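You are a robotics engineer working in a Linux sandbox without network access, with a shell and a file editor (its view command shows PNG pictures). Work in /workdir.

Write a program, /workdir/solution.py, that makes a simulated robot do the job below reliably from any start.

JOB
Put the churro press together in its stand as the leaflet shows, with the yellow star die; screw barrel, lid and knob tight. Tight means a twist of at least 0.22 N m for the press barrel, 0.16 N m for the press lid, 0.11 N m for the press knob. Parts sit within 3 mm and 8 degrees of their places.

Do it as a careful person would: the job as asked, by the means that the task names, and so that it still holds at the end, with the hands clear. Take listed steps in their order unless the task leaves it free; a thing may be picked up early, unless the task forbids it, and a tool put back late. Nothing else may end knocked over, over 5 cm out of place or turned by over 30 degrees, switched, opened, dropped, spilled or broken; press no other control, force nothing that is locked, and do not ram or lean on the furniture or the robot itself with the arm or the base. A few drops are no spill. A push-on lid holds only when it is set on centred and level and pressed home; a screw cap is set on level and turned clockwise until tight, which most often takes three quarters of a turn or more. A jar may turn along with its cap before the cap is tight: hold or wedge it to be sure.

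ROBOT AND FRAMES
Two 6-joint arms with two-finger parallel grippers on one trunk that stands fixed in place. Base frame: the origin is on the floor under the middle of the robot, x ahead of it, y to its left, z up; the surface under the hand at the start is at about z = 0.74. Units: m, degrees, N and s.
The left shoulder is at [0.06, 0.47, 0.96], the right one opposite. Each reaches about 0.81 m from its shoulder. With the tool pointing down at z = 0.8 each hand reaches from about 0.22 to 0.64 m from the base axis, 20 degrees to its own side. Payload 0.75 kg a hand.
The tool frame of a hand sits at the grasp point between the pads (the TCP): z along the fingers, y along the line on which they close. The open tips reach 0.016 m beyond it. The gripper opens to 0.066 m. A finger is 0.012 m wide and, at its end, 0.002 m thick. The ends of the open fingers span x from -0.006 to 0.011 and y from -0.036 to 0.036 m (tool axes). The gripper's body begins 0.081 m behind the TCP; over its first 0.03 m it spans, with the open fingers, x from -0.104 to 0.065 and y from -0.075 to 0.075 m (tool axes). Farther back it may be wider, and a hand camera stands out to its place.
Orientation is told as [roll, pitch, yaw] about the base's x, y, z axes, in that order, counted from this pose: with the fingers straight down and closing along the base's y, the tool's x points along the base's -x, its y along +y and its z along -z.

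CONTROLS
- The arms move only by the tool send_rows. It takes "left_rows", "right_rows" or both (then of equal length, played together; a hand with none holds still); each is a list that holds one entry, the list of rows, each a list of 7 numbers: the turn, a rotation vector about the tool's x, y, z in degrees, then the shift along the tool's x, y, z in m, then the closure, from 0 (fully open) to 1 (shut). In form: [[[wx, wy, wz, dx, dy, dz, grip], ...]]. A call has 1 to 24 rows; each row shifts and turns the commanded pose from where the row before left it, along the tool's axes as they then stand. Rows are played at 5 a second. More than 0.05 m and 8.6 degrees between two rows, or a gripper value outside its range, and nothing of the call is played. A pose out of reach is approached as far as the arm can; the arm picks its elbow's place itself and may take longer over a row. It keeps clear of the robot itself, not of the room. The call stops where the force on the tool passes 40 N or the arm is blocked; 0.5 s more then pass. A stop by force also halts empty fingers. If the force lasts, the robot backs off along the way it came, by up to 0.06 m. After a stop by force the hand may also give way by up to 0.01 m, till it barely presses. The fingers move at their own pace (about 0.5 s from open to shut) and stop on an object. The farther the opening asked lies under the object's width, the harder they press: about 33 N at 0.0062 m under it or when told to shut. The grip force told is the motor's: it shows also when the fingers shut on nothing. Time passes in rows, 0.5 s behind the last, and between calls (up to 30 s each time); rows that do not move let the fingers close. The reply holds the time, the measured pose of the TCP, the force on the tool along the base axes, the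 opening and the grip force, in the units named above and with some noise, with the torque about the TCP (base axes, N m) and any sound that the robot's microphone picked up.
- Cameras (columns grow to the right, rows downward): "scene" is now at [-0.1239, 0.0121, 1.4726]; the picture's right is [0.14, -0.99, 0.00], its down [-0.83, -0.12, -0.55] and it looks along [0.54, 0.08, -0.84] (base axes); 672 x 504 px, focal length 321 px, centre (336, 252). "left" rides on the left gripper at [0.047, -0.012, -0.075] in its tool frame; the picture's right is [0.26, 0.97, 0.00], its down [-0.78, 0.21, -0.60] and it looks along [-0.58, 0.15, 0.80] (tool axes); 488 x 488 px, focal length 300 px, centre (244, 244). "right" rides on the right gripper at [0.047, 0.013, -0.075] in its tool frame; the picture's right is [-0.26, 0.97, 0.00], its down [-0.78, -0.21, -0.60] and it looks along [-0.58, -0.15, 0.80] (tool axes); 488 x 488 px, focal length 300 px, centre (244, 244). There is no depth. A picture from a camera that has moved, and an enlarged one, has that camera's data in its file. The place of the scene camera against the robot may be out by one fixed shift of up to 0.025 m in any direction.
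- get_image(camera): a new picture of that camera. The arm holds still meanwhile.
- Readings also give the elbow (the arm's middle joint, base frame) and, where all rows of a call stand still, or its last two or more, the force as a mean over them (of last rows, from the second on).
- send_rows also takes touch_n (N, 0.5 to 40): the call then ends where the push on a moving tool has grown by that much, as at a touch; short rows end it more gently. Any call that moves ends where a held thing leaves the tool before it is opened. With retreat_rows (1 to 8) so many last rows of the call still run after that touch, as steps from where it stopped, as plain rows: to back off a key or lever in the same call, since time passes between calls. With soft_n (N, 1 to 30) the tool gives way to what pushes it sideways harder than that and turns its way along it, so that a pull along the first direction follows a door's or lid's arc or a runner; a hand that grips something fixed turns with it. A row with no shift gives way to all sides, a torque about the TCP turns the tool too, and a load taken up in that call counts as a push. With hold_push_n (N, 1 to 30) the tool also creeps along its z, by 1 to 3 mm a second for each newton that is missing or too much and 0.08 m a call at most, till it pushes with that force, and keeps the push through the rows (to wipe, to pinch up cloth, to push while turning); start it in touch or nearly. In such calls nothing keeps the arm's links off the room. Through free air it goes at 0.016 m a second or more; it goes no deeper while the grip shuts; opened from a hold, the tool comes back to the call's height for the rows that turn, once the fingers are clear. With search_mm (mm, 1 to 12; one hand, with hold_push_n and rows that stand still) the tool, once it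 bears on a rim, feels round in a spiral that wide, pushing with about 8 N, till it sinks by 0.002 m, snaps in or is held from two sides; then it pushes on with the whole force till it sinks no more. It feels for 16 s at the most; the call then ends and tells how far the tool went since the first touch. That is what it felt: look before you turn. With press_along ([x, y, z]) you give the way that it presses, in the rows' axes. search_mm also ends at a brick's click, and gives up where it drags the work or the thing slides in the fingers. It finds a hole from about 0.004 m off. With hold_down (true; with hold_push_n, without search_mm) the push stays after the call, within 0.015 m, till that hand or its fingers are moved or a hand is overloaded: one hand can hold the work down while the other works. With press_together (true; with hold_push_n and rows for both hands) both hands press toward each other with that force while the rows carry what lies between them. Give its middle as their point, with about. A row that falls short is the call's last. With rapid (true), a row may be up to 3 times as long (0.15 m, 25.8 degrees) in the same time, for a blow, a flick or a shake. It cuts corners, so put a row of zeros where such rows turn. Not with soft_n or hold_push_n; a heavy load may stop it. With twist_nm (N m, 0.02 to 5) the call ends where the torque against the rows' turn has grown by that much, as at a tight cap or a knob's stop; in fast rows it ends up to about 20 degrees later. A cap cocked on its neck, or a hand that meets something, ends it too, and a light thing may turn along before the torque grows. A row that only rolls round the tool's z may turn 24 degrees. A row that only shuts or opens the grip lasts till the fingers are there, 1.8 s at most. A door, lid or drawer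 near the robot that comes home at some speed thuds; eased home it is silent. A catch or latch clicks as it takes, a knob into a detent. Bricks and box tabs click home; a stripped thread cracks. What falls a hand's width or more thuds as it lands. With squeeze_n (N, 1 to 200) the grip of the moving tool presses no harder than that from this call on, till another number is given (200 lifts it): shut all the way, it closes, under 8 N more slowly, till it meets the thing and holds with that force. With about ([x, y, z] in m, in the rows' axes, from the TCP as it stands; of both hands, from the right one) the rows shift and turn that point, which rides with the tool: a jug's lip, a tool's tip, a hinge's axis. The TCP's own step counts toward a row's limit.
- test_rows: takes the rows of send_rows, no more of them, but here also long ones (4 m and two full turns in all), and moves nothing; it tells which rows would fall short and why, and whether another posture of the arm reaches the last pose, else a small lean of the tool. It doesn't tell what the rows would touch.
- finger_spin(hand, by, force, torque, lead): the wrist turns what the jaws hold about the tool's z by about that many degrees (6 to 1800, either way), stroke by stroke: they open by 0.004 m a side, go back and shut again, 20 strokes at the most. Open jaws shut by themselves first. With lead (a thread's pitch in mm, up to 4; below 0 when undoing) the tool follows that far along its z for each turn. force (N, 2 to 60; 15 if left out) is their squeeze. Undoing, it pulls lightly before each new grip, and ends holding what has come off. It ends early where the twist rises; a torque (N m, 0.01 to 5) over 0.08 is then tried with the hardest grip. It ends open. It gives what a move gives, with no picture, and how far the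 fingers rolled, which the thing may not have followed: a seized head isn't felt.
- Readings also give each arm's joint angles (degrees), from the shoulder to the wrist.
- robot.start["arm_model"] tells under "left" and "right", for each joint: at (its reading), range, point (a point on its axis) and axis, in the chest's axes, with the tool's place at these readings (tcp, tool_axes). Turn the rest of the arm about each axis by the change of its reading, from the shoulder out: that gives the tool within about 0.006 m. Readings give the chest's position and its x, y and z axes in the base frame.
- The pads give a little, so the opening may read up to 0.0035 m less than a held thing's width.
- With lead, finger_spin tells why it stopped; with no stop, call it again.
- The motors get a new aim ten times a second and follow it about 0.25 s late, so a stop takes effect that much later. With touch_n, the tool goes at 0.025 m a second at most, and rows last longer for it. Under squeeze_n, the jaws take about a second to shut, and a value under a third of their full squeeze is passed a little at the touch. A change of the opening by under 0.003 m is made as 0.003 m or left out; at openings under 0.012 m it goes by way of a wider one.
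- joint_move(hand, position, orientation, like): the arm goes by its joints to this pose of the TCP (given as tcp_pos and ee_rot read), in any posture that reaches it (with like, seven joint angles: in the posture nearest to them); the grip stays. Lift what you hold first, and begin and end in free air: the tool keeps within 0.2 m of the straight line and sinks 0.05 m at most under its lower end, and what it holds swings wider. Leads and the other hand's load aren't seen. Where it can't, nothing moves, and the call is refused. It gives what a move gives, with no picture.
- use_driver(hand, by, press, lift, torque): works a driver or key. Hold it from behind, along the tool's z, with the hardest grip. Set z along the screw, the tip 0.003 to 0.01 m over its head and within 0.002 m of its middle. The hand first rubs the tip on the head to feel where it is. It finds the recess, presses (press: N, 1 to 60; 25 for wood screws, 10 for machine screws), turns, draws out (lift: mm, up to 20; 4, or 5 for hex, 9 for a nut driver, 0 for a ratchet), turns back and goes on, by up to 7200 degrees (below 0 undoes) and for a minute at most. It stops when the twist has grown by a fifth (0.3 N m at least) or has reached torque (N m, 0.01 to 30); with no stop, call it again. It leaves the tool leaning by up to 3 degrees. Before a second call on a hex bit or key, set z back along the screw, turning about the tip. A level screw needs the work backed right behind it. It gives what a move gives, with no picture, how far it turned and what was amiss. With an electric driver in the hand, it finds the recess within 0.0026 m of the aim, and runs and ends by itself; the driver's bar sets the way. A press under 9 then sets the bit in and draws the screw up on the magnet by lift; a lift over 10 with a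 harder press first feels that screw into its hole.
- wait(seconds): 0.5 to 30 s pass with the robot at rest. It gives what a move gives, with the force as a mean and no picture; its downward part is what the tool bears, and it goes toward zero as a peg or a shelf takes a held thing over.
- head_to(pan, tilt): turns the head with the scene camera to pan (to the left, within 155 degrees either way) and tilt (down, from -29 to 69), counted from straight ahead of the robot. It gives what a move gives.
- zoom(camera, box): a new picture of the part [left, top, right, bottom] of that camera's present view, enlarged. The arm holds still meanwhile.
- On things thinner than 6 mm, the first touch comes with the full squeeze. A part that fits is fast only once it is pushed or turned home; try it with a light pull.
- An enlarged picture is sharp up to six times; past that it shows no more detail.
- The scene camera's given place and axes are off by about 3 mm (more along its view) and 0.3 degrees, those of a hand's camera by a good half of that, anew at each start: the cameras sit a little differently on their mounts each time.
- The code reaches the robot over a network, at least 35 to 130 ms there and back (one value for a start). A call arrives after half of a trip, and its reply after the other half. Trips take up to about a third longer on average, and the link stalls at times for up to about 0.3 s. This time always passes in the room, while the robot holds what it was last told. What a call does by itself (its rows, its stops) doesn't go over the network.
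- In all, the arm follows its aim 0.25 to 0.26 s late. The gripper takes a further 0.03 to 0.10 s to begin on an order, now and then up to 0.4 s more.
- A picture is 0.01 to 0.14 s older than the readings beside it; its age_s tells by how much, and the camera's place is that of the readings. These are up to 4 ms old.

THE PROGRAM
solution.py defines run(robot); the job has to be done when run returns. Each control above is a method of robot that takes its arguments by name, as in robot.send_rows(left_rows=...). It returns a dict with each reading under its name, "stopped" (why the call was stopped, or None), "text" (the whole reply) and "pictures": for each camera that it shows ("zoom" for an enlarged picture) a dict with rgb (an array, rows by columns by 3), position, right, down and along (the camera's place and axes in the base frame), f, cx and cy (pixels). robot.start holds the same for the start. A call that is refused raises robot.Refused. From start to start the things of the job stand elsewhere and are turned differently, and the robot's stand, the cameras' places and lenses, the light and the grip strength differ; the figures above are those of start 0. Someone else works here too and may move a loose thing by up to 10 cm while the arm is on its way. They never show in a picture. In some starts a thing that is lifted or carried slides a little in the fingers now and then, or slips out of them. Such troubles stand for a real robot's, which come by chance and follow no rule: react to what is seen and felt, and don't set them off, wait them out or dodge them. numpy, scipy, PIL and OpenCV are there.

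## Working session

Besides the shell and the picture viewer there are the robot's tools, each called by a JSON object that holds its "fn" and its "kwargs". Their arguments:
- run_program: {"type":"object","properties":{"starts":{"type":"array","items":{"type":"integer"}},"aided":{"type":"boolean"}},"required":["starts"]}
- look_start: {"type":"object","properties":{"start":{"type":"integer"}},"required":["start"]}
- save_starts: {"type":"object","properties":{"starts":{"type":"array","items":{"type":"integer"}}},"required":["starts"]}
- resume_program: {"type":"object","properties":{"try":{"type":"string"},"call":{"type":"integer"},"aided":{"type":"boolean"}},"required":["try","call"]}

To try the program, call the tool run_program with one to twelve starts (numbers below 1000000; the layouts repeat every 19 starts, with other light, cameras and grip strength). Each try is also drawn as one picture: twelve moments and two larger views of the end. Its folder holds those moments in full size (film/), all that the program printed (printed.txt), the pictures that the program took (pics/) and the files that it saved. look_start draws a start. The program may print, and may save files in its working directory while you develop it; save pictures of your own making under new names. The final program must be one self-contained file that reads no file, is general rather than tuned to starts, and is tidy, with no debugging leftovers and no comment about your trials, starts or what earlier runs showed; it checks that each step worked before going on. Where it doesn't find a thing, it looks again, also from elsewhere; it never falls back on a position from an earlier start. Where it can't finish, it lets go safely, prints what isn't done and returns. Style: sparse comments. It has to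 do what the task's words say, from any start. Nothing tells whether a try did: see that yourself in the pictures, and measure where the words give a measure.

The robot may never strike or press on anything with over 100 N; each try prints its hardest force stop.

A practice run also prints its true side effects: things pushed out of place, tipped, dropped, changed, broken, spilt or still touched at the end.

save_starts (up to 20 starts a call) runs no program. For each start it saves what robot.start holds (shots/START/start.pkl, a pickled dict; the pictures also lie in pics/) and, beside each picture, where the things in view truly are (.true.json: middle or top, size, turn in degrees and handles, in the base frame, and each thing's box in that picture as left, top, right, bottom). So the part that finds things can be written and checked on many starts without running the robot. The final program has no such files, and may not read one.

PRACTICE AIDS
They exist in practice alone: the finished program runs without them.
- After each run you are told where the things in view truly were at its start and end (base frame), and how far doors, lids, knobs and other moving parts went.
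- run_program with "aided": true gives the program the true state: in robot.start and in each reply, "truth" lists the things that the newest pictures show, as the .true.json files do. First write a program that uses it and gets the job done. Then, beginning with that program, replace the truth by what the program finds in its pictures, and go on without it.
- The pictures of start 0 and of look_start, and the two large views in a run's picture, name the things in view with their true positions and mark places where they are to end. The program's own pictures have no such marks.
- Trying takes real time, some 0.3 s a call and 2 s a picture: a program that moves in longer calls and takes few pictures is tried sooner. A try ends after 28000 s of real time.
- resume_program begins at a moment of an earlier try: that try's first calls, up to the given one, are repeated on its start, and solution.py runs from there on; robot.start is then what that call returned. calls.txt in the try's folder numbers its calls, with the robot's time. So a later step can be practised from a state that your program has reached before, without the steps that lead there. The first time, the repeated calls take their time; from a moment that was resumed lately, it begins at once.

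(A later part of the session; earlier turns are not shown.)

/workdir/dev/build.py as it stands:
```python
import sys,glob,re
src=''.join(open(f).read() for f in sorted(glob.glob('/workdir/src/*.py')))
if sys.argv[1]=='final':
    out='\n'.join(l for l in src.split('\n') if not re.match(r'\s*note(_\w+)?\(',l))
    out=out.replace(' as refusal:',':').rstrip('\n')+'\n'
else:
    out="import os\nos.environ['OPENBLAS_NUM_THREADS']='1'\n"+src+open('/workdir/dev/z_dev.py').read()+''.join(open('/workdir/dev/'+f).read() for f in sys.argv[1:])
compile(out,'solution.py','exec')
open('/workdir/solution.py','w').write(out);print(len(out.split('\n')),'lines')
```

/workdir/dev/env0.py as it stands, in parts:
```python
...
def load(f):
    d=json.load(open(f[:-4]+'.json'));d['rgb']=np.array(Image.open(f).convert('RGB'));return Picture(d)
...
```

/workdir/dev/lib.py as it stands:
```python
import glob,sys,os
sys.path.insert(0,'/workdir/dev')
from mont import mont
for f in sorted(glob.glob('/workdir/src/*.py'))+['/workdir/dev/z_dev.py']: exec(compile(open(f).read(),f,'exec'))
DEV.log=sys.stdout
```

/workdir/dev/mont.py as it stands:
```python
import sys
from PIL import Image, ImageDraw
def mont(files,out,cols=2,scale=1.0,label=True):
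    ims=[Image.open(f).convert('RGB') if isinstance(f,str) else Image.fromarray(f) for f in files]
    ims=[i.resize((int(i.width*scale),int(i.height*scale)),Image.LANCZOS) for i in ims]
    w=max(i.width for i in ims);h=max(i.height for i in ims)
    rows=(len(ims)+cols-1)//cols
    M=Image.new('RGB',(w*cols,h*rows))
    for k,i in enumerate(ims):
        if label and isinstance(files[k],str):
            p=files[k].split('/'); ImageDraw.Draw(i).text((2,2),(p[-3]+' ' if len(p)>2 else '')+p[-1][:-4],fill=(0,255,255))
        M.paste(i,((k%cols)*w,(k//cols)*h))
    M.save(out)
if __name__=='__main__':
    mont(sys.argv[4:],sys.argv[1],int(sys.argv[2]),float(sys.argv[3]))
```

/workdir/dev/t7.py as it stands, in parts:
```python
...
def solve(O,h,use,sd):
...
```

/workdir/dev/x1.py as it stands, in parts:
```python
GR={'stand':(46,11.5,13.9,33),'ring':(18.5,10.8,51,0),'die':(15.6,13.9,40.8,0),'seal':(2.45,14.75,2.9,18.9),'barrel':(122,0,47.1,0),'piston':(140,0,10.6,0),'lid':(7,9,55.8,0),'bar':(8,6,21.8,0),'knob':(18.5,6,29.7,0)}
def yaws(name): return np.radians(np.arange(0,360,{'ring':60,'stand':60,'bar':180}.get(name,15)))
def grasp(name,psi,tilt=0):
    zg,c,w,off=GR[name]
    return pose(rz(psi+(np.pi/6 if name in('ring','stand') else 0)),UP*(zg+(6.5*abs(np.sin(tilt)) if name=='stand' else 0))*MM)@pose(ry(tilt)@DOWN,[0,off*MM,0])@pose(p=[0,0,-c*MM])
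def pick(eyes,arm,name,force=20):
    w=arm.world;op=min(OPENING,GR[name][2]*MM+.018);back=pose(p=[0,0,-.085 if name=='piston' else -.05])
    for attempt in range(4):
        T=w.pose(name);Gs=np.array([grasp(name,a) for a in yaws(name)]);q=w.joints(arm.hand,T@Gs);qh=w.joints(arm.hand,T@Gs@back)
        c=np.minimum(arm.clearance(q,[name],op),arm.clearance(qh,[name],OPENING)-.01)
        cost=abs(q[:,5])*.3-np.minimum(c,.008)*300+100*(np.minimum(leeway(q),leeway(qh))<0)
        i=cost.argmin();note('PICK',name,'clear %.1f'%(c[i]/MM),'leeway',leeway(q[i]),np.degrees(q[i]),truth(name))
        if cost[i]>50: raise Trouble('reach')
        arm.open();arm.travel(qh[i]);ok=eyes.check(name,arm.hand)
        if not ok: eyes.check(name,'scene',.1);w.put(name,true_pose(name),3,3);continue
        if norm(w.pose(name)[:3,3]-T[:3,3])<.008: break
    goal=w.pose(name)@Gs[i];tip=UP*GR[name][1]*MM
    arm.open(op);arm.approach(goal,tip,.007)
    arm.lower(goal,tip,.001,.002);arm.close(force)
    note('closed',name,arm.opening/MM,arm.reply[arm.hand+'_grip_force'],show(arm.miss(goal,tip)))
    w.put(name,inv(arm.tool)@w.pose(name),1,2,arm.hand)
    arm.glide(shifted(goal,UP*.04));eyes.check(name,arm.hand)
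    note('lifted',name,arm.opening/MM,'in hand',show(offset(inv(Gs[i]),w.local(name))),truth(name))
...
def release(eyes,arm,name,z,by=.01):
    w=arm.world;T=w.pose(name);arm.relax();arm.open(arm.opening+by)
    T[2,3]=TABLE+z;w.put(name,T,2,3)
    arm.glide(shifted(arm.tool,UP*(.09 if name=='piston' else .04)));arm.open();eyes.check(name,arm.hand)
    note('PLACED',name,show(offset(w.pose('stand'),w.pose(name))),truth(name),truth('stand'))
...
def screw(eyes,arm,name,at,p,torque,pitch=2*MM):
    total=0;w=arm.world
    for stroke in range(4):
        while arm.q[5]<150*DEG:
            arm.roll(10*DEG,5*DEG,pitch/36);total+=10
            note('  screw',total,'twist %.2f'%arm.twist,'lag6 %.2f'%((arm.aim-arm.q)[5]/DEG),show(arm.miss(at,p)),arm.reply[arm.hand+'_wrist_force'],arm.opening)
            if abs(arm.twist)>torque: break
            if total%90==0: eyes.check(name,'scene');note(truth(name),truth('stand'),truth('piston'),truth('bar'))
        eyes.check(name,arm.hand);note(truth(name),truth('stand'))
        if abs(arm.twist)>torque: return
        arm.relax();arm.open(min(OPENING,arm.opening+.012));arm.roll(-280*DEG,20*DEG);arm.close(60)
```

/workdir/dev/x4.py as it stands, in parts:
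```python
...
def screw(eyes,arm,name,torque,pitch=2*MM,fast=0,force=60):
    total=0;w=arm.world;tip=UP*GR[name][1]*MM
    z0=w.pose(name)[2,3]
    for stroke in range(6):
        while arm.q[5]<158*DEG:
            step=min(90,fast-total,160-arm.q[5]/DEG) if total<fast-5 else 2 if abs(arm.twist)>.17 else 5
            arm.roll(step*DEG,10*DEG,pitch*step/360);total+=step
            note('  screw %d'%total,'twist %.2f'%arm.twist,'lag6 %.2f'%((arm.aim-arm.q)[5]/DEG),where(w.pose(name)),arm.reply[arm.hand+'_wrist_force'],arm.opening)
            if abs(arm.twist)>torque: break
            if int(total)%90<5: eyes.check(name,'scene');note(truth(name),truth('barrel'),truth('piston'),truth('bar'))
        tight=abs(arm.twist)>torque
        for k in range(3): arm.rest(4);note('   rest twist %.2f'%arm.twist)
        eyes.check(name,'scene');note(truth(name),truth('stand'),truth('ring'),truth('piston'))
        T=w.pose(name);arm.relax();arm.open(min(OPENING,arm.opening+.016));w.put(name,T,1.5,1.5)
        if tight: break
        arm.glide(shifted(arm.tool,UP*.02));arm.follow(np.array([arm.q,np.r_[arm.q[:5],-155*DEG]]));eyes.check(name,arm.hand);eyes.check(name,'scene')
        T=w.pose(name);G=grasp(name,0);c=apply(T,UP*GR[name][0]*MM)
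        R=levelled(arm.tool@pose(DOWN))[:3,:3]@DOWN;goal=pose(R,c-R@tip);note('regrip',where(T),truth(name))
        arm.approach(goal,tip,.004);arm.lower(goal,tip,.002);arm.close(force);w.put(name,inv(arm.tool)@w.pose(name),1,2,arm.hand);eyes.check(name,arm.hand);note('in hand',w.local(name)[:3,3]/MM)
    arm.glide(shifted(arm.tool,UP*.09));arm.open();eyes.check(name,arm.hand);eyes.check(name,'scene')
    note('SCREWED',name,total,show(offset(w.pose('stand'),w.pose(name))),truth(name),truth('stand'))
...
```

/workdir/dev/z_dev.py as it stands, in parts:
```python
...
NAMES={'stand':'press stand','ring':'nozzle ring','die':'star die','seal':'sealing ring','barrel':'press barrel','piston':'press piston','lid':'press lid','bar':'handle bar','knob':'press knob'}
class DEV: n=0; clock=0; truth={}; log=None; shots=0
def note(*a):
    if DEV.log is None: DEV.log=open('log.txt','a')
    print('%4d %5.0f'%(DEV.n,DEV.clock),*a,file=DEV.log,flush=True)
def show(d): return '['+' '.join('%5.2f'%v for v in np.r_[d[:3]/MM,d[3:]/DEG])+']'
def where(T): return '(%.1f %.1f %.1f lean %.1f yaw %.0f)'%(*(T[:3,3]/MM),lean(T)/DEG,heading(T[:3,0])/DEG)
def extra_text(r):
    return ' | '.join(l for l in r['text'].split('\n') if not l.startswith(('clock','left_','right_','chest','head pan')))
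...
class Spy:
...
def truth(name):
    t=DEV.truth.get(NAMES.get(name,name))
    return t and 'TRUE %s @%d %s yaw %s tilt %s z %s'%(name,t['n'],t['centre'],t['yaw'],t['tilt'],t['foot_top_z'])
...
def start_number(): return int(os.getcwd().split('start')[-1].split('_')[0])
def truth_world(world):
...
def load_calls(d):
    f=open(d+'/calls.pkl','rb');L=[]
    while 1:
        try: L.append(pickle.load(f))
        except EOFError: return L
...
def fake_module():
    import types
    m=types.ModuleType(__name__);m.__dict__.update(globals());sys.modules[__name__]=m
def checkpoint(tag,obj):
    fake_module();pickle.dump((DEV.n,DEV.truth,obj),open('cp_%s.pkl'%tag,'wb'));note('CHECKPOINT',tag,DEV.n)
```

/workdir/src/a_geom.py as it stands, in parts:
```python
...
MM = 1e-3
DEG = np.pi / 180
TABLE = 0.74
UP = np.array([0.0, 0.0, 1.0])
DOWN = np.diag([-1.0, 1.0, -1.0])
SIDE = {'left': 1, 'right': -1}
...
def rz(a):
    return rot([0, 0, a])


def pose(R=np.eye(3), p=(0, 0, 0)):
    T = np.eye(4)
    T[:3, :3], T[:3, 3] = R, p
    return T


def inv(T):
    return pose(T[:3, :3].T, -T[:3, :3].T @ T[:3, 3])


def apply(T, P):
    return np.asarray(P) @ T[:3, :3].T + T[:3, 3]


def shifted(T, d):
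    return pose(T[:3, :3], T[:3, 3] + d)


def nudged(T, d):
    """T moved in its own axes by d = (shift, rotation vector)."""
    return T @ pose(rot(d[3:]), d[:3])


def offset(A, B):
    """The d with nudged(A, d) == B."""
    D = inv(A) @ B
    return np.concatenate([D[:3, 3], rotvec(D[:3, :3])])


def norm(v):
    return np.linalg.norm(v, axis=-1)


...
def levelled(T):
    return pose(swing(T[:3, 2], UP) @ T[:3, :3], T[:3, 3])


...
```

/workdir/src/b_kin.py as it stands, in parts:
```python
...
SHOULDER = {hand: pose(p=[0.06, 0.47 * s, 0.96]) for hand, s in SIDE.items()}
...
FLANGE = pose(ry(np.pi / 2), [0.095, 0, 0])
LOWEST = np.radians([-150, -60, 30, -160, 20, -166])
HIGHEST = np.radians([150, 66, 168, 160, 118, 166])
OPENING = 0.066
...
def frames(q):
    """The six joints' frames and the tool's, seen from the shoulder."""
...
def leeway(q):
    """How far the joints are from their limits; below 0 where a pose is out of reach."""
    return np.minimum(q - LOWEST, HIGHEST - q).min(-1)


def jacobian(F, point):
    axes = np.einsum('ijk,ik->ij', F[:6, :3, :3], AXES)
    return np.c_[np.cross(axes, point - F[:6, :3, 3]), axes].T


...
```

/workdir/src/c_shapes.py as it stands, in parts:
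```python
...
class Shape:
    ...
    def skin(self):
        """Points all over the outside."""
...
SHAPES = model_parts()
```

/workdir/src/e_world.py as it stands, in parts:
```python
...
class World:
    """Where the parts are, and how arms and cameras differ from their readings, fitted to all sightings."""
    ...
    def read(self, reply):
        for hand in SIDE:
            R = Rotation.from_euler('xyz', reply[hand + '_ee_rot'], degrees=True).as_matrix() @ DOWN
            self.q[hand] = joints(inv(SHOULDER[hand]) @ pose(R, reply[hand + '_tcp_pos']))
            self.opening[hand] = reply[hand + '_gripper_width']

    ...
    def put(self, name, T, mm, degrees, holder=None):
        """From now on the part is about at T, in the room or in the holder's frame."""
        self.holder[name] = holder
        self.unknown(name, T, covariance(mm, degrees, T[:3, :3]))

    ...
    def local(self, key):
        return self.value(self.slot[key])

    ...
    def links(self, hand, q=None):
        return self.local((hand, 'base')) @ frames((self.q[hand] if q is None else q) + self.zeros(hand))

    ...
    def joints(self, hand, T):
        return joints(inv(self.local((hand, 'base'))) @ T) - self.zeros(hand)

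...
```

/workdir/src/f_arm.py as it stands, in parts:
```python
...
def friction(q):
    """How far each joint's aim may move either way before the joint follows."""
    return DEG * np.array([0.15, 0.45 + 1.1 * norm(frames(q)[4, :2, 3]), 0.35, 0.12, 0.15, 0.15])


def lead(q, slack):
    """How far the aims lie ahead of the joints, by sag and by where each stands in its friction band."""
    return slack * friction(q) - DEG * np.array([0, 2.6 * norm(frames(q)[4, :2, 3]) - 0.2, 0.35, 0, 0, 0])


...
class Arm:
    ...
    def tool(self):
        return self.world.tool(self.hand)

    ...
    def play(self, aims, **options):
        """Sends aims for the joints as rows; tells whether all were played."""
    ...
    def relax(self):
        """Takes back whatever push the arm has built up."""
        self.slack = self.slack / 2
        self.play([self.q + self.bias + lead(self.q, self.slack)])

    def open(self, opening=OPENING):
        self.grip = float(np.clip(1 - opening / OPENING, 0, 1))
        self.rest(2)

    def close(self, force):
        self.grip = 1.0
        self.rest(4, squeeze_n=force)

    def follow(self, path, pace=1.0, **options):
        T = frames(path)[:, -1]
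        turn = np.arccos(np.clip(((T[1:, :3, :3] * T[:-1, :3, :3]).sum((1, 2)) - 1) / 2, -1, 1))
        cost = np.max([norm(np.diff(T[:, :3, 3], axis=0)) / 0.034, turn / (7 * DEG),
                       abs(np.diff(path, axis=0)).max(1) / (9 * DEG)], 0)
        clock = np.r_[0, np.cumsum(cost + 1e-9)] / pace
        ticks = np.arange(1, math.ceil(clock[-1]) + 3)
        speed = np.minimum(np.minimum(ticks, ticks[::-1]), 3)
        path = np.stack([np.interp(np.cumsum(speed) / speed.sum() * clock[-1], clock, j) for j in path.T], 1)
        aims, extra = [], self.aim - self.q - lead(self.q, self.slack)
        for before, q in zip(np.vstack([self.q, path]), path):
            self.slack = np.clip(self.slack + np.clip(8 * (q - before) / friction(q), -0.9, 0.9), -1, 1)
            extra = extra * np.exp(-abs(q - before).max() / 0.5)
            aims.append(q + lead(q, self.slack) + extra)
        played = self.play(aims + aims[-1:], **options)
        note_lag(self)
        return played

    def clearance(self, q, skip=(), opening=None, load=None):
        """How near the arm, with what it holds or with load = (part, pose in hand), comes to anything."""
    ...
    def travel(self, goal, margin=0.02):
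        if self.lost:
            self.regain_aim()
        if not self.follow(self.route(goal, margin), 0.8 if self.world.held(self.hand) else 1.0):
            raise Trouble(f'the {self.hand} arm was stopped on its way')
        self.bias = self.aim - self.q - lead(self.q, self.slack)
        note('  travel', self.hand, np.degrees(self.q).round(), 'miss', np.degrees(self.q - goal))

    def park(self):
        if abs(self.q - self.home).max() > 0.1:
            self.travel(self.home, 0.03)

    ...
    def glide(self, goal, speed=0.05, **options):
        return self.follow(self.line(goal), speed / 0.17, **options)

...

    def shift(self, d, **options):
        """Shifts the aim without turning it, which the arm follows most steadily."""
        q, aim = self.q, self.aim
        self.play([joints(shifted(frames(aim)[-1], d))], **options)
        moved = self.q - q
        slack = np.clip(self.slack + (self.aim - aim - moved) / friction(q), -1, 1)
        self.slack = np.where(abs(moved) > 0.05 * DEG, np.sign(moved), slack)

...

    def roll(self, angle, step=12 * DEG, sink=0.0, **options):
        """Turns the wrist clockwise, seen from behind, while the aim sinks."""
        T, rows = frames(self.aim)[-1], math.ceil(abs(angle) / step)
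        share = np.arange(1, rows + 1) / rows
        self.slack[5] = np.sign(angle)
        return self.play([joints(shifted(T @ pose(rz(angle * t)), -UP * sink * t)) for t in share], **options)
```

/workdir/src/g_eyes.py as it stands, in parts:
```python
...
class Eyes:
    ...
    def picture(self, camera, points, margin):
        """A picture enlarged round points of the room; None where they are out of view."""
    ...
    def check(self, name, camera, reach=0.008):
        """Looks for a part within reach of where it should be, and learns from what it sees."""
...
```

```bash
cd /workdir/dev && cat > w1.py <<'EOF'
from lib import *
def track(d):
    """per call: hand, aim q, q, tau"""
    L=load_calls(d);A={};out=[]
    for n,name,k,r in L:
        if name=='joint_move':
            h=k['hand'];A[h]=pose(Rotation.from_euler('xyz',k['orientation'],degrees=True).as_matrix()@DOWN,k['position']);rows=[]
        elif name=='send_rows':
            h='left' if 'left_rows' in k else 'right';rows=k[h+'_rows'][0]
            if h not in A: continue
            for x in rows: A[h]=nudged(A[h],np.r_[x[3:6],np.radians(x[:3])])
        else: continue
        R=Rotation.from_euler('xyz',r[h+'_ee_rot'],degrees=True).as_matrix()@DOWN
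        q=joints(inv(SHOULDER[h])@pose(R,r[h+'_tcp_pos']));F=frames(q)
        tau=jacobian(F,F[-1,:3,3]).T@np.r_[r[h+'_wrist_force'],r[h+'_moment']]
        out.append(dict(n=n,h=h,aim=joints(inv(SHOULDER[h])@A[h]),q=q,tau=tau,rows=len(rows),t=r['clock'],ja=r[h+'_joint angles']))
    return out
if __name__=='__main__':
    o=track(sys.argv[1]);a,b=map(int,sys.argv[2:4]);p=None
    for e in o:
        if a<=e['n']<=b and p:
            J=[0,1,2,4]
            print(e['n'],e['rows'],'da',np.degrees(e['aim']-p['aim'])[J],'dq',np.degrees(e['q']-p['q'])[J],'lag',np.degrees(e['aim']-e['q'])[J],'tau',-e['tau'][J])
        p=e
EOF
python3 w1.py ../runs/015_start22 430 475 | sed 's/  */ /g'
```

```text
430 4 da [-0.45 -2.84 2.93 -2.23] dq [-0.09 -0.15 1.64 -1.3 ] lag [-0.14 -2.43 -1.29 0.53] tau [-0.24 -0.24 4.13 4.24]
431 5 da [-0.05 -1.04 2.08 -1.78] dq [-0.03 -1.29 2.22 -1.93] lag [-0.16 -2.18 -1.43 0.68] tau [0.19 1.46 6.69 5.5 ]
432 1 da [-0.1 -0.16 0.56 -0.39] dq [-0.01 -0.29 0.82 -0.53] lag [-0.25 -2.05 -1.7 0.82] tau [-0.17 0.66 5.4 4.71]
433 1 da [-0.09 -0.02 0.36 -0.33] dq [-0.03 0.07 -0.05 -0.13] lag [-0.3 -2.14 -1.29 0.61] tau [-0.18 1.1 6.14 5.12]
434 1 da [ 0.1 -0.59 0.67 -0.08] dq [-0.06 -0.42 0.79 -0.26] lag [-0.14 -2.31 -1.41 0.79] tau [-0.34 1.37 6.68 5.52]
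435 1 da [ 0.02 0.11 0.39 -0.5 ] dq [ 0.04 -0.13 0.35 -0.43] lag [-0.17 -2.07 -1.38 0.72] tau [-0.06 1.36 6.01 4.75]
436 1 da [ 0.01 0.01 0.34 -0.35] dq [-0.02 -0.06 0.17 -0.32] lag [-0.14 -2. -1.21 0.69] tau [0.3 1.28 5.81 4.6 ]
437 1 da [ 0. -0.11 0.47 -0.36] dq [-0.03 -0.02 0.78 -0.46] lag [-0.11 -2.1 -1.52 0.79] tau [0.23 1.17 6.16 4.99]
438 1 da [ 0.01 0.07 0.08 -0.15] dq [ 0.01 0.07 0.03 -0.1 ] lag [-0.11 -2.1 -1.47 0.73] tau [0.7 1.22 6.41 5.2 ]
439 1 da [-0.01 -0.03 0.34 -0.31] dq [-0. 0.05 -0.04 -0.01] lag [-0.12 -2.17 -1.09 0.43] tau [0.22 1.36 6.11 4.82]
440 1 da [-0.05 -0.05 0.33 -0.28] dq [ 0.04 -0.05 0.09 -0.25] lag [-0.21 -2.17 -0.84 0.4 ] tau [0.03 1.6 6.04 4.61]
441 1 da [ 0. 0. -0. 0.] dq [0. 0. 0. 0.] lag [-0.21 -2.17 -0.84 0.4 ] tau [0.21 1.17 5.79 4.59]
442 1 da [ 0. 0. -0. 0.] dq [0. 0. 0. 0.] lag [-0.21 -2.17 -0.84 0.4 ] tau [0.1 1.34 5.94 4.65]
443 1 da [-0. 0. -0. 0.] dq [0. 0. 0. 0.] lag [-0.21 -2.17 -0.84 0.4 ] tau [0.17 0.97 5.55 4.49]
444 1 da [-0. -0. 0. -0.] dq [0. 0. 0. 0.] lag [-0.21 -2.17 -0.84 0.4 ] tau [-0.46 1.38 6.13 4.84]
445 1 da [ 0. 0. -0. 0.] dq [0. 0. 0. 0.] lag [-0.21 -2.17 -0.84 0.4 ] tau [0.61 1.63 6.3 4.83]
446 1 da [ 0. 0. -0. 0.] dq [0. 0. 0. 0.] lag [-0.21 -2.17 -0.84 0.4 ] tau [0.09 1.7 6.09 4.58]
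447 1 da [ 0. 0. -0. 0.] dq [0. 0. 0. 0.] lag [-0.21 -2.17 -0.85 0.4 ] tau [-0.24 1.68 6.1 4.6 ]
448 1 da [ 0. -0. 0. -0.] dq [0. 0. 0. 0.] lag [-0.21 -2.17 -0.84 0.4 ] tau [0.41 1.62 6.13 4.68]
449 1 da [-0. 0. -0. 0.] dq [0. 0. 0. 0.] lag [-0.21 -2.17 -0.84 0.4 ] tau [-0.26 1.18 5.97 4.78]
450 1 da [-0. -0. 0. 0.] dq [0. 0. 0. 0.] lag [-0.21 -2.17 -0.84 0.4 ] tau [-0.14 1.29 5.99 4.73]
451 1 da [ 0. 0. -0. 0.] dq [0. 0. 0. 0.] lag [-0.21 -2.17 -0.85 0.4 ] tau [-0.21 1.49 5.94 4.57]
452 1 da [ 0. -0. 0. -0.] dq [0. 0. 0. 0.] lag [-0.21 -2.17 -0.84 0.4 ] tau [0.17 1.4 5.89 4.59]
453 1 da [-0. -0.1 0.45 -0.35] dq [ 0.02 -0.03 0.48 -0.35] lag [-0.22 -2.24 -0.87 0.39] tau [0.27 0.86 5.76 4.74]
454 1 da [-0. -0.23 0.65 -0.42] dq [-0.05 -0.02 0.82 -0.59] lag [-0.18 -2.44 -1.04 0.56] tau [0.15 1.1 6.36 5.12]
455 1 da [-0. -0.09 0.44 -0.35] dq [-0. 0.02 0.12 -0.14] lag [-0.18 -2.56 -0.73 0.36] tau [0.21 1.58 6.56 5.04]
456 1 da [-0. -0.13 0.5 -0.37] dq [ 0.02 -0.23 0.78 -0.46] lag [-0.2 -2.47 -1. 0.45] tau [0.07 1.44 6.7 5.2 ]
457 1 da [-0.02 0.04 0.36 -0.4 ] dq [-0.09 -0.04 0.38 -0.43] lag [-0.14 -2.39 -1.02 0.47] tau [0.12 1.17 6.49 5.13]
458 1 da [ 0.25 -0.07 0.34 -0.28] dq [ 0.01 -0.14 0.57 -0.43] lag [ 0.11 -2.32 -1.25 0.62] tau [0.54 0.84 6.53 5.35]
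459 13 da [ 0.24 1.31 11.38 -10.8 ] dq [ 0.24 -0.27 10.87 -10.62] lag [ 0.1 -0.73 -0.73 0.44] tau [0.5 1.89 2.97 1.21]
460 12 da [-0.14 1.82 7.87 -8.95] dq [ 0.15 1.29 8.03 -9.23] lag [-0.19 -0.2 -0.89 0.72] tau [0.46 2.43 2.05 0.23]
461 1 da [-0.21 0.02 0.27 -0.27] dq [-0.08 -0.02 0.15 -0.12] lag [-0.32 -0.16 -0.77 0.57] tau [-0.38 2.27 1.35 -0.31]
462 1 da [-0.03 0.08 0.17 -0.24] dq [-0.02 0.11 0.24 -0.26] lag [-0.33 -0.2 -0.85 0.58] tau [-0.68 1.49 0.15 -0.88]
463 1 da [-0.01 0.16 0.04 -0.2 ] dq [-0.09 0.2 -0.13 -0.06] lag [-0.25 -0.24 -0.68 0.44] tau [ 0.05 2.19 1.35 -0.26]
464 1 da [ 0.15 -0.52 0.91 -0.4 ] dq [ 0.03 -0.01 0.69 -0.38] lag [-0.12 -0.75 -0.47 0.43] tau [-0.24 2.36 3.64 1.54]
465 1 da [ 0.04 0.35 0.15 -0.5 ] dq [ 0. 0. 0.43 -0.53] lag [-0.08 -0.4 -0.75 0.46] tau [-0.27 2.17 2.69 0.77]
466 1 da [ 0.08 0.69 -1.44 0.75] dq [-0.02 0.19 -0.25 0.16] lag [ 0.01 0.11 -1.95 1.05] tau [-0.17 -1.77 -5.95 -3.53]
467 1 da [ 0.05 0.34 -0.54 0.2 ] dq [ 0.01 0.41 -0.69 0.37] lag [ 0.04 0.03 -1.8 0.87] tau [ 0.37 -2.05 -6.23 -3.73]
468 1 da [ 0.02 0.1 -0.16 0.06] dq [ 0.02 0.11 -0.12 0. ] lag [ 0.05 0.02 -1.84 0.93] tau [ 0.38 -2. -6.49 -4. ]
469 1 da [-0.04 0.16 0.26 -0.41] dq [ 0.04 0.18 -0.16 0.08] lag [-0.04 -0. -1.43 0.44] tau [ 0.41 -1.2 -5.38 -3.89]
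470 1 da [-0.02 0.17 0.21 -0.39] dq [-0.01 0.03 -0.02 -0.11] lag [-0.05 0.15 -1.19 0.16] tau [ 0.3 -0.16 -4.25 -3.64]
471 1 da [ 0.06 0.19 -0.18 -0.01] dq [ 0.01 0.03 0.03 -0.16] lag [-0. 0.3 -1.4 0.31] tau [ 0.02 0.45 -4.44 -4.08]
472 1 da [-0.01 0.13 -0.01 -0.12] dq [-0.01 0.44 -0.23 -0.11] lag [ 0.01 -0.01 -1.18 0.3 ] tau [ 0.59 -0.47 -5.17 -4.15]
473 1 da [-0.08 -0.8 0.82 -0.02] dq [ 0.01 0.02 -0.03 0.01] lag [-0.08 -0.82 -0.33 0.27] tau [0.47 5.07 6.56 2.41]
474 1 da [-0.07 -0.3 0.27 0.03] dq [-0.01 -0.09 0.14 -0.16] lag [-0.13 -1.03 -0.2 0.45] tau [0.4 5.07 7.61 3.31]
475 1 da [ 0.01 0.05 0.32 -0.37] dq [-0.01 -0.23 0.37 -0.35] lag [-0.11 -0.76 -0.26 0.43] tau [0.48 5.58 7.14 2.59]
```

```bash
cd /workdir && ls runs/015_start22/fit | grep -E "barrel|piston" | tr '\n' ' '; grep "see barrel" runs/015_start22/log.txt | cut -c1-140 | head -14; cd runs/015_start22/fit; python3 /workdir/dev/mont.py /workdir/v/a.png 3 1.0 $(ls | grep -E "right_barrel" | sed -n '1p;2p;4p') $(ls | grep -E "scene_barrel" | sed -n '1p;7p') $(ls | grep right_piston | tail -1)
```

```text
0012_scene_barrel.jpg 0013_scene_piston.jpg 0252_right_barrel.jpg 0265_right_barrel.jpg 0269_scene_barrel.jpg 0271_right_barrel.jpg 0291_scene_barrel.jpg 0293_scene_barrel.jpg 0295_scene_barrel.jpg 0300_scene_barrel.jpg 0306_right_barrel.jpg 0307_scene_barrel.jpg 0320_right_barrel.jpg 0328_scene_barrel.jpg 0334_right_barrel.jpg 0335_scene_barrel.jpg 0351_right_barrel.jpg 0359_scene_barrel.jpg 0365_right_barrel.jpg 0366_scene_barrel.jpg 0372_right_barrel.jpg 0383_scene_barrel.jpg 0396_scene_barrel.jpg 0401_right_barrel.jpg 0402_scene_barrel.jpg 0405_right_piston.jpg 0422_right_piston.jpg 0423_scene_barrel.jpg 0426_scene_barrel.jpg 0427_scene_piston.jpg 0428_right_barrel.jpg 0429_right_piston.jpg 0480_right_piston.jpg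   12    11   see barrel scene score 0.87 share 0.96 chi   0.0 [-0.06  0.18  0.66  0.00 -0.08 -0.00] (443.9 -145.8 746.7 lean 0.1 yaw -69)
 252   341   see barrel right score 0.83 share 0.99 chi   1.4 [-0.09  0.30 -0.40  0.11  0.08 -0.00] (441.5 -146.7 745.7 lean 0.2 yaw -69)
 265   355   see barrel right score 0.72 share 0.87 chi   0.2 [ 0.02  0.23 -0.42 -0.06  0.02 -0.00] (439.2 -149.9 777.0 lean 0.2 yaw -69)
 269   364   see barrel scene score 0.90 share 0.30 chi   9.9 [-0.04  0.11 -0.12 -0.05 -0.76  0.01] (264.5 -43.8 824.9 lean 1.0 yaw 101)
 271   364   see barrel right score 0.92 share 0.87 chi   2.6 [ 0.00 -0.04  0.16 -0.02  0.28 -0.00] (264.5 -43.9 825.0 lean 0.8 yaw 101)
 291   382   see barrel scene score 0.81 share 0.28 chi  13.7 [-1.07 -0.31  0.44  0.27  0.88  0.03] (265.4 -41.0 796.2 lean 2.3 yaw 11)
 293   385   see barrel scene score 0.82 share 0.38 chi 338.9 [-0.19 -1.34  9.24 -0.59 -0.75 -0.04] (266.1 -41.3 804.3 lean 2.4 yaw -79)
 295   387   see barrel scene score 0.82 share 0.39 chi 110.6 [ 1.15 -0.77  3.38  0.15 -1.53 -0.02] (265.6 -41.0 806.3 lean 1.9 yaw -168)
 300   393   see barrel scene score 0.75 share 0.31 chi  10.0 [-0.24  0.32  0.70  0.84  1.08  0.02] (265.0 -41.0 806.7 lean 1.1 yaw 158)
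 306   406   see barrel right score 0.67 share 1.00 chi   5.3 [-0.02  0.75 -3.08 -0.58  1.59  0.00] (265.3 -40.4 803.2 lean 0.6 yaw 158)
 307   406   see barrel scene score 0.68 share 0.46 chi  10.7 [ 0.38 -0.02  1.73  0.28 -0.24 -0.00] (265.7 -40.6 805.3 lean 0.4 yaw 158)
 320   418   see barrel right score 0.93 share 0.91 chi   7.0 [-0.65 -0.33 -2.87  0.31 -0.20 -0.00] (265.0 -40.9 801.7 lean 0.5 yaw 158)
 328   431   see barrel scene score 0.84 share 0.22 chi   1.6 [-0.09  0.35  0.11  0.14 -0.10 -0.00] (264.7 -40.7 800.3 lean 0.8 yaw -157)
 334   444   see barrel right score 0.92 share 1.00 chi   0.5 [-0.32  0.21 -0.79 -0.35 -0.58 -0.00] (264.5 -40.6 799.6 lean 0.2 yaw -157)
```

View /workdir/v/a.png

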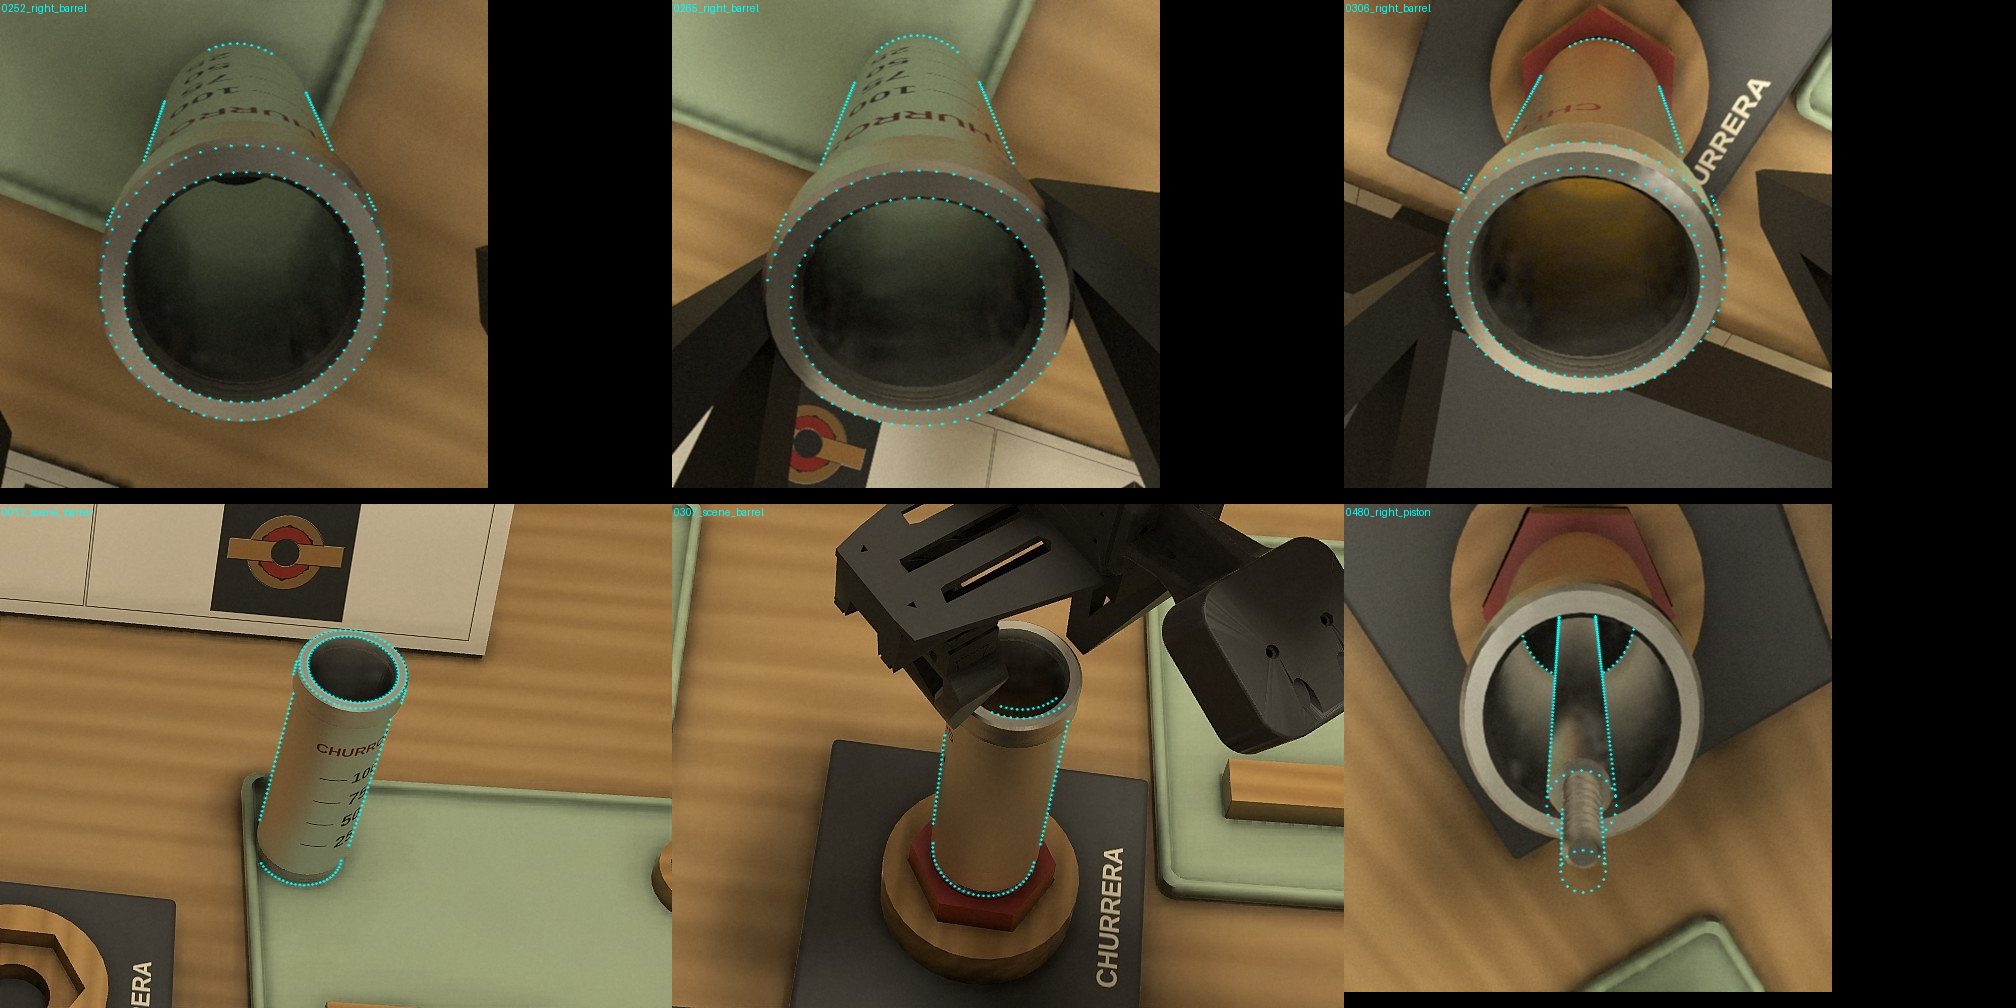

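```bash
cd /workdir && awk '$1>=273 && $1<=290' runs/015_start22/log.txt | cut -c1-130; for s in 3 41; do grep -A32 "HOVER barrel" runs/015_start$s/log.txt | grep -E "left|screw 90"|cut -c1-150; grep -E "closed|in hand|SOUND" runs/015_start$s/log.txt | cut -c1-110; done; cd dev; python3 - <<'EOF'
from lib import *
for n,name,k,r in load_calls('../runs/015_start22'):
    if 278<=n<=290: print(r['right_gripper_width'],extra_text(r),end='; ')
EOF
```

```text
 273   367   approach [ 0.54 -0.37 -10.24 -0.19 -0.06 -0.07] bias [-0.11 -0.27 -0.85  0.04  0.51  0.18]
 274   368     lower [ 0.14 -0.17 -23.64 -0.19 -0.06  0.03] pushed 1.2 [-1.  1.  1.] [-2.4, -3.2, 1.1]
 275   369     lower [-0.36 -0.07 -23.25 -0.19 -0.06  0.13] pushed 2.2 [-1.  1.  1.] [-1.4, -0.7, 3.7]
 276   370     lower [-1.24 -0.57 -22.35 -0.19 -0.06  0.12] pushed 2.6 [-1.  1. -1.] [-0.1, 1.8, 5.6]
 277   370     lower [ 0.06  2.37 -16.60  0.07 -0.16  0.11] pushed 0.0 [-0.27  0.53  1.  ] [2.5, 6.0, 3.6]
 278   371     lower [ 0.29  1.61 -14.37 -0.20 -0.07  0.08] pushed 0.0 [ 0.98 -1.    1.  ] [4.0, 4.3, 3.2]
 279   372     lower [-0.22  0.91 -13.67 -0.24  0.02  0.18] pushed 0.3 [1. 1. 1.] [2.4, 2.5, 6.3]
 280   373     lower [-0.79  0.23 -13.55 -0.42  0.16  0.17] pushed 1.7 [ 1. -1.  1.] [2.0, 1.0, 6.8]
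 281   374     lower [-0.42 -1.36 -12.83 -0.56  0.21  0.26] pushed 2.2 [ 1.  1. -1.] [1.9, -0.7, 6.4]
 282   374     lower [ 0.30 -1.92 -10.81 -0.69  0.25  0.14] pushed 1.0 [1.   0.34 1.  ] [8.6, 18.1, 10.8]
 283   375     lower [ 0.83 -1.51 -10.50 -0.74  0.11  0.04] pushed 1.8 [-1. -1.  1.] [4.2, 13.8, 8.2]
 284   376     lower [ 0.46 -0.81 -10.31 -0.74  0.10 -0.06] pushed 3.1 [-1. -1.  1.] [6.2, 19.0, 10.5]
 285   377     lower [ 0.91  1.03 -7.81 -0.78 -0.05 -0.08] pushed 1.4 [-1. -1.  1.] [6.9, 18.9, 10.6]
 286   378     lower [ 0.80  0.04 -7.70 -0.92 -0.00  0.01] pushed 2.4 [-1.  -0.8  1. ] [4.9, 11.8, 10.4]
 287   378     lower [ 0.05 -0.74 -7.17 -1.19  0.08 -0.00] pushed 3.0 [-1. -1.  1.] [5.3, 15.9, 15.0]
 288   379     lower [-0.22 -1.02 -7.06 -1.37  0.21 -0.02] pushed 4.4 [-1. -1.  1.] [5.4, 16.4, 15.5]
 289   380     lower [-0.31 -1.51 -6.85 -1.50  0.26 -0.03] pushed 5.7 [-0.95 -0.87  1.  ] [5.2, 14.7, 16.9]
 289   380 left 6.854265184282893
 290   382   screw 90 twist -0.12 lag6 0.54 (266.5 -40.7 795.8 lean 2.0 yaw 11) [1.9, 6.2, 13.0] 0.0415
 283   390 left 12.919717133143548
 284   392   screw 90 twist -0.04 lag6 0.63 (274.5 -38.3 801.9 lean 0.9 yaw 12) [-3.9, -10.4, 3.7] 0.0424
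  95   169 closed 0.0083 33.1
 127   214 closed ring 50.2 18.3 [ 0.83 -0.11 -0.38 -0.29 -0.63 -0.09]
 129   216 lifted ring 50.2 in hand [ 1.05 -0.96 -0.24 -0.72 -0.31 -0.18] TRUE ring @129 [0.452, 0.165, 0.791]
 174   265 closed die 39.5 18.2 [ 0.10  0.11  0.29 -0.60 -0.31 -0.39]
 176   267 lifted die 39.5 in hand [ 0.20  0.29  0.12  0.38 -0.36 -0.39] TRUE die @176 [0.342, 0.232, 0.795] y
 212   308 closed seal 3.0999999999999996 5.5 [-1.77 -0.72 -0.11 -0.01 -0.20 -0.22]
 214   310 lifted seal 3.0999999999999996 in hand [-1.60 -2.52  0.15  0.10 -2.65 -0.23] TRUE seal @214 [0.428,
 259   363 closed barrel 42.6 33.5 [-0.26 -0.20  0.67 -0.37  0.21 -0.57]
 261   365 lifted barrel 42.6 in hand [ 0.49 -1.23  0.44 -0.50 -0.26 -0.57] TRUE barrel @261 [0.442, -0.147, 0
 315   431 in hand [  1.88  -1.1  121.85]
 339   467 in hand [  0.27  -0.83 120.67]
 292   375 left 13.30992026988531
 293   377   screw 90 twist -0.02 lag6 0.30 (269.1 -35.9 802.5 lean 1.5 yaw 11) [7.1, 13.2, 6.6] 0.0427
  96   163 closed 0.0083 25.9
 125   202 closed ring 50.0 17.3 [ 0.11  0.48  1.18  0.09 -0.24 -0.12]
 127   204 lifted ring 50.0 in hand [ 0.44 -0.32  1.28 -0.11 -0.15 -0.04] TRUE ring @127 [0.451, 0.164, 0.795]
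 186   260 closed die 39.6 18.3 [-0.27 -0.01  0.41  0.05 -0.32  0.04]
 188   262 lifted die 39.6 in hand [-0.16 -0.06  0.27  0.26  0.20  0.04] TRUE die @188 [0.341, 0.231, 0.795] y
 224   301 closed seal 3.0999999999999996 8.6 [-1.11 -0.63 -0.33 -0.39 -0.57  0.36]
 226   303 lifted seal 3.0999999999999996 in hand [-1.60 -2.35 -0.35  0.31 -1.09  0.35] TRUE seal @226 [0.43, 
 271   352 closed barrel 42.8 26.4 [-0.05 -0.02  0.42 -0.11  0.10 -0.02]
 273   354 lifted barrel 42.8 in hand [-0.10  0.57  0.22  0.29  0.02 -0.02] TRUE barrel @273 [0.442, -0.147, 0
0.0428 right joints allow a turn about the tool's z of: [310.0, -30.0]; 0.0428 right joints allow a turn about the tool's z of: [310.0, -30.0]; 0.0428 right joints allow a turn about the tool's z of: [310.0, -30.0]; 0.0427 right joints allow a turn about the tool's z of: [310.0, -30.0]; 0.0423 right joints allow a turn about the tool's z of: [310.0, -30.0]; 0.0422 right joints allow a turn about the tool's z of: [310.0, -30.0]; 0.0422 right joints allow a turn about the tool's z of: [310.0, -30.0]; 0.0418 right joints allow a turn about the tool's z of: [310.0, -30.0]; 0.0415 right joints allow a turn about the tool's z of: [310.0, -30.0]; 0.0415 right joints allow a turn about the tool's z of: [310.0, -30.0]; 0.0415 right joints allow a turn about the tool's z of: [310.0, -30.0]; 0.0415 right joints allow a turn about the tool's z of: [310.0, -30.0]; 0.0415 right joints allow a turn about the tool's z of: [220.0, -120.0]; 
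```

```bash
cd /workdir && python3 - <<'EOF'
import re
s=open('src/f_arm.py').read()
a=s.index('    def shift(self, d');b=s.index('    def roll(')
old=s[a:b]
open('dev/old_lower.txt','w').write(old)
new='''    def shift(self, shifts, **options):
        """Shifts the aim without turning it, which the arm follows most steadily."""
        T = frames(self.aim)[-1]
        return self.play(joints(np.array([shifted(T, d) for d in shifts])), **options)

    def line_up(self, goal, point, way=-UP, within=0.3 * MM):
        """Brings a point of the tool to its goal. Runs at it anew each time, so that friction acts alike."""
        F = self.world.links(self.hand)
        rates = np.linalg.inv(jacobian(F, F[-1, :3, 3]))[:3, :3]
        self.slack[:3] = np.where(rates @ way < 0, -1, 1)
        run_up = -np.linalg.solve(rates, self.slack[:3] * (2 * friction(self.q)[:3] + 0.5 * DEG))
        for attempt in range(8):
            miss = self.miss(goal, point)[:3]
            note('    line up', show(self.miss(goal, point)))
            if attempt and norm(np.cross(miss, way)) < within * (1 + attempt / 8) and abs(miss @ way) < MM:
                break
            self.shift([miss * (1 if attempt < 3 else 0.6) + t * run_up for t in (0.5, 1, 1, 0.7, 0.45, 0.25, 0.12, 0.05, 0)])
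        self.bias = self.aim - self.q - lead(self.q, self.slack)

    def approach(self, goal, point, way=-UP, within=0.3 * MM):
        self.glide(shifted(goal, -way * 0.012), 0.04)
        self.glide(shifted(goal, -way * 0.005), 0.02)
        self.line_up(goal, point, way, within)

    def lower(self, goal, point, way=-UP, step=1.5 * MM, push=4 * MM):
        """Goes on to goal in small steps, unless it comes to bear on something. Gives the way that is left."""
        pushed, left = 0.0, self.miss(goal, point)[:3] @ way
        while left > 0.4 * MM and pushed < push:
            before, meant = left, min(step, left)
            self.shift([way * meant])
            left = self.miss(goal, point)[:3] @ way
            pushed = max(0.0, pushed + meant - 1.2 * max(before - left, 0))
            note('    lower', show(self.miss(goal, point)), 'pushed %.1f' % (pushed / MM), self.reply[self.hand + '_wrist_force'])
        return left

'''
s=s[:a]+new+s[b:]
s=s.replace("abs(np.diff(path, axis=0)).max(1) / (9 * DEG)","abs(np.diff(path, axis=0)).max(1) / (8 * DEG)")
open('src/f_arm.py','w').write(s)
s=open('src/b_kin.py').read().replace('-160, 20, -166','-160, 12, -166');open('src/b_kin.py','w').write(s)
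EOF
cat > dev/x5.py <<'EOF'
GR['barrel']=(122.5,11,47.1,0);GR['knob']=(18.3,11,29.7,0);GR['bar']=(8,9,21.8,0)
def resume(robot,f):
    fake_module();Spy.__reduce__=lambda s:(int,())
    DEV.n,DEV.truth,(world,arms,eyes)=pickle.load(open(f,'rb'));robot=Spy(robot);eyes.robot=robot
    for a in arms.values(): a.robot=robot
    return robot,world,arms,eyes
def bench(robot):
    robot=Spy(robot);world=World();world.read(robot.start);arms={h:Arm(robot,world,h) for h in SIDE};truth_world(world)
    for a in arms.values(): a.park()
    a=arms['left'];rng=np.random.default_rng(start_number());out=[]
    while len(out)<24:
        r,b,z=rng.uniform(.3,.57),rng.uniform(-.9,.3),rng.choice([.79,.81,.94,1.0,1.07]);tip=UP*(.14 if z in(.94,1.07) else .015)
        T=pose(rz(rng.uniform(-2,2))@DOWN,[.06+r*np.cos(b),.47+r*np.sin(b),z]);q=world.joints('left',np.array([shifted(T,UP*d) for d in(.025,-.015)]))
        if leeway(q).min()<.05 or a.clearance(q).min()<.008: continue
        a.travel(q[0]);n=DEV.n;a.approach(T,tip);M=[a.miss(T,tip)];n=DEV.n-n-2
        for k in range(9): a.shift([-UP*1.5*MM]);M.append(a.miss(T,tip))
        M=np.array(M);out.append(M);note('BENCH r %.2f z %.2f q3 %.0f runs %d ang %.1f'%(r,z,q[0,2]/DEG,n,norm(M[0,3:])/DEG),'lat',(norm(M[:,:2])/MM).round(1),'dz',(np.diff(M[:,2])/MM).round(1))
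def pick2(eyes,arm,name,force):
    w=arm.world;op=min(OPENING,GR[name][2]*MM+.018);back=pose(p=[0,0,-.05])
    T=w.pose(name);Gs=np.array([grasp(name,a) for a in yaws(name)]);q=w.joints(arm.hand,T@Gs);qh=w.joints(arm.hand,T@Gs@back)
    i=(abs(q[:,5])*.3-np.minimum(arm.clearance(q,[name],op),.008)*300).argmin()
    arm.open();arm.travel(qh[i]);eyes.check(name,arm.hand)
    goal=w.pose(name)@Gs[i];tip=UP*GR[name][1]*MM
    arm.open(op);arm.approach(shifted(goal,UP*.014),tip);arm.lower(goal,tip,step=.0025);arm.close(force)
    note('closed',name,arm.opening/MM,arm.reply[arm.hand+'_grip_force'],show(arm.miss(goal,tip)))
    w.put(name,inv(arm.tool)@w.pose(name),1,2,arm.hand)
    arm.glide(shifted(goal,UP*.04));eyes.check(name,arm.hand)
    note('lifted',name,arm.opening/MM,'in hand',show(offset(inv(Gs[i]),w.local(name))),truth(name))
def hover2(eyes,arm,name,z,base,h,q6=0):
    w=arm.world;spot=lambda z:np.r_[apply(w.pose(base),UP*h)[:2],TABLE+z]
    w.put('piston',shifted(w.pose('stand'),UP*.052),[.7,.7,.3],.7)
    Rs=[w.pose('stand')[:3,:3]@rz(a) for a in yaws(name)];q=w.joints(arm.hand,np.array([pose(R,spot(z+.02)) for R in Rs])@inv(w.local(name)))
    i=(abs(q[:,5]-q6)+100*(leeway(q)<0)).argmin();note('HOVER',name,np.degrees(q[i]))
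    eyes.check(base,'scene');arm.travel(q[i]);eyes.check(base,'scene');eyes.check(name,'scene');eyes.check('stand',arm.hand);eyes.check(base,arm.hand);eyes.check(name,arm.hand)
    L=w.local(name)
    at=lambda z:pose(Rs[i],spot(z))@inv(L)
    arm.approach(at(z),L[:3,3])
    return at,L[:3,3]
def screw(eyes,arm,name,torque,pitch=2*MM,fast=0,force=60):
    total=0;w=arm.world;tip=UP*GR[name][1]*MM
    tr=lambda *N:' '.join('%s %s y%s t%s;'%(n,DEV.truth[NAMES[n]]['centre'],DEV.truth[NAMES[n]]['yaw'],DEV.truth[NAMES[n]]['tilt']) for n in N)
    for stroke in range(7):
        while arm.q[5]<158*DEG:
            step=3 if abs(arm.twist)>.17 else 6
            arm.roll(step*DEG,10*DEG,pitch*step/360);total+=step
            note('  screw %d'%total,'twist %.2f'%arm.twist,'lag6 %.2f'%((arm.aim-arm.q)[5]/DEG),where(w.pose(name)),arm.reply[arm.hand+'_wrist_force'],arm.opening)
            if abs(arm.twist)>torque: break
            if int(total)%90<6: eyes.picture('scene',apply(w.pose(name),SHAPES[name].skin()),.03);note('T',total,tr(name,'piston','bar'))
        tight=abs(arm.twist)>torque
        T=w.pose(name);arm.relax();arm.open(min(OPENING,arm.opening+.016));w.put(name,T,1.5,1.5)
        if tight: break
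        arm.glide(shifted(arm.tool,UP*.02));arm.roll(-155*DEG-arm.q[5],20*DEG);eyes.check(name,arm.hand)
        T=w.pose(name);c=apply(T,UP*GR[name][0]*MM)
        R=levelled(arm.tool@pose(DOWN))[:3,:3]@DOWN;goal=pose(R,c-R@tip);note('regrip',where(T),truth(name))
        arm.approach(shifted(goal,UP*.012),tip);arm.lower(goal,tip,step=.0025);arm.close(force);w.put(name,inv(arm.tool)@w.pose(name),1,2,arm.hand);eyes.check(name,arm.hand);note('in hand',w.local(name)[:3,3]/MM)
    arm.glide(shifted(arm.tool,UP*.09));arm.open();eyes.check(name,arm.hand);eyes.check(name,'scene')
    note('SCREWED',name,total,show(offset(w.pose('stand'),w.pose(name))),truth(name),truth('stand'))
def run(robot):
    try:
        if robot.start['clock']<1: return bench(robot)
        robot,world,arms,eyes=resume(robot,'/workdir/runs/015_start22/cp_piston.pkl');a=arms['right']
        world.sights=world.sights[:-30];eyes.check('stand','scene')
        world.put('barrel',shifted(world.pose('stand'),UP*.056),.5,.3);world.put('piston',shifted(world.pose('stand'),UP*.052),.5,.3)
        pick2(eyes,a,'lid',60);at,p=hover2(eyes,a,'lid',.242,'piston',.19,-2.6);note('left',a.lower(at(.165),p,step=.002)/MM)
        screw(eyes,a,'lid',.33)
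        checkpoint('lid',(world,arms,eyes))
        pick2(eyes,a,'bar',30);at,p=hover2(eyes,a,'bar',.251,'piston',.195);note('left',a.lower(at(.215),p)/MM);note(where(world.pose('bar')));release(eyes,a,'bar',.223)
        checkpoint('bar',(world,arms,eyes))
        pick2(eyes,a,'knob',60);at,p=hover2(eyes,a,'knob',.251,'piston',.195,-2.6);note('left',a.lower(at(.23),p)/MM)
        checkpoint('knob',(world,arms,eyes))
        screw(eyes,a,'knob',.25,1.5*MM)
    except Exception: note(traceback.format_exc());print(traceback.format_exc()[-300:])
EOF
python3 dev/build.py x1.py x5.py
```

```text
1145 lines
```

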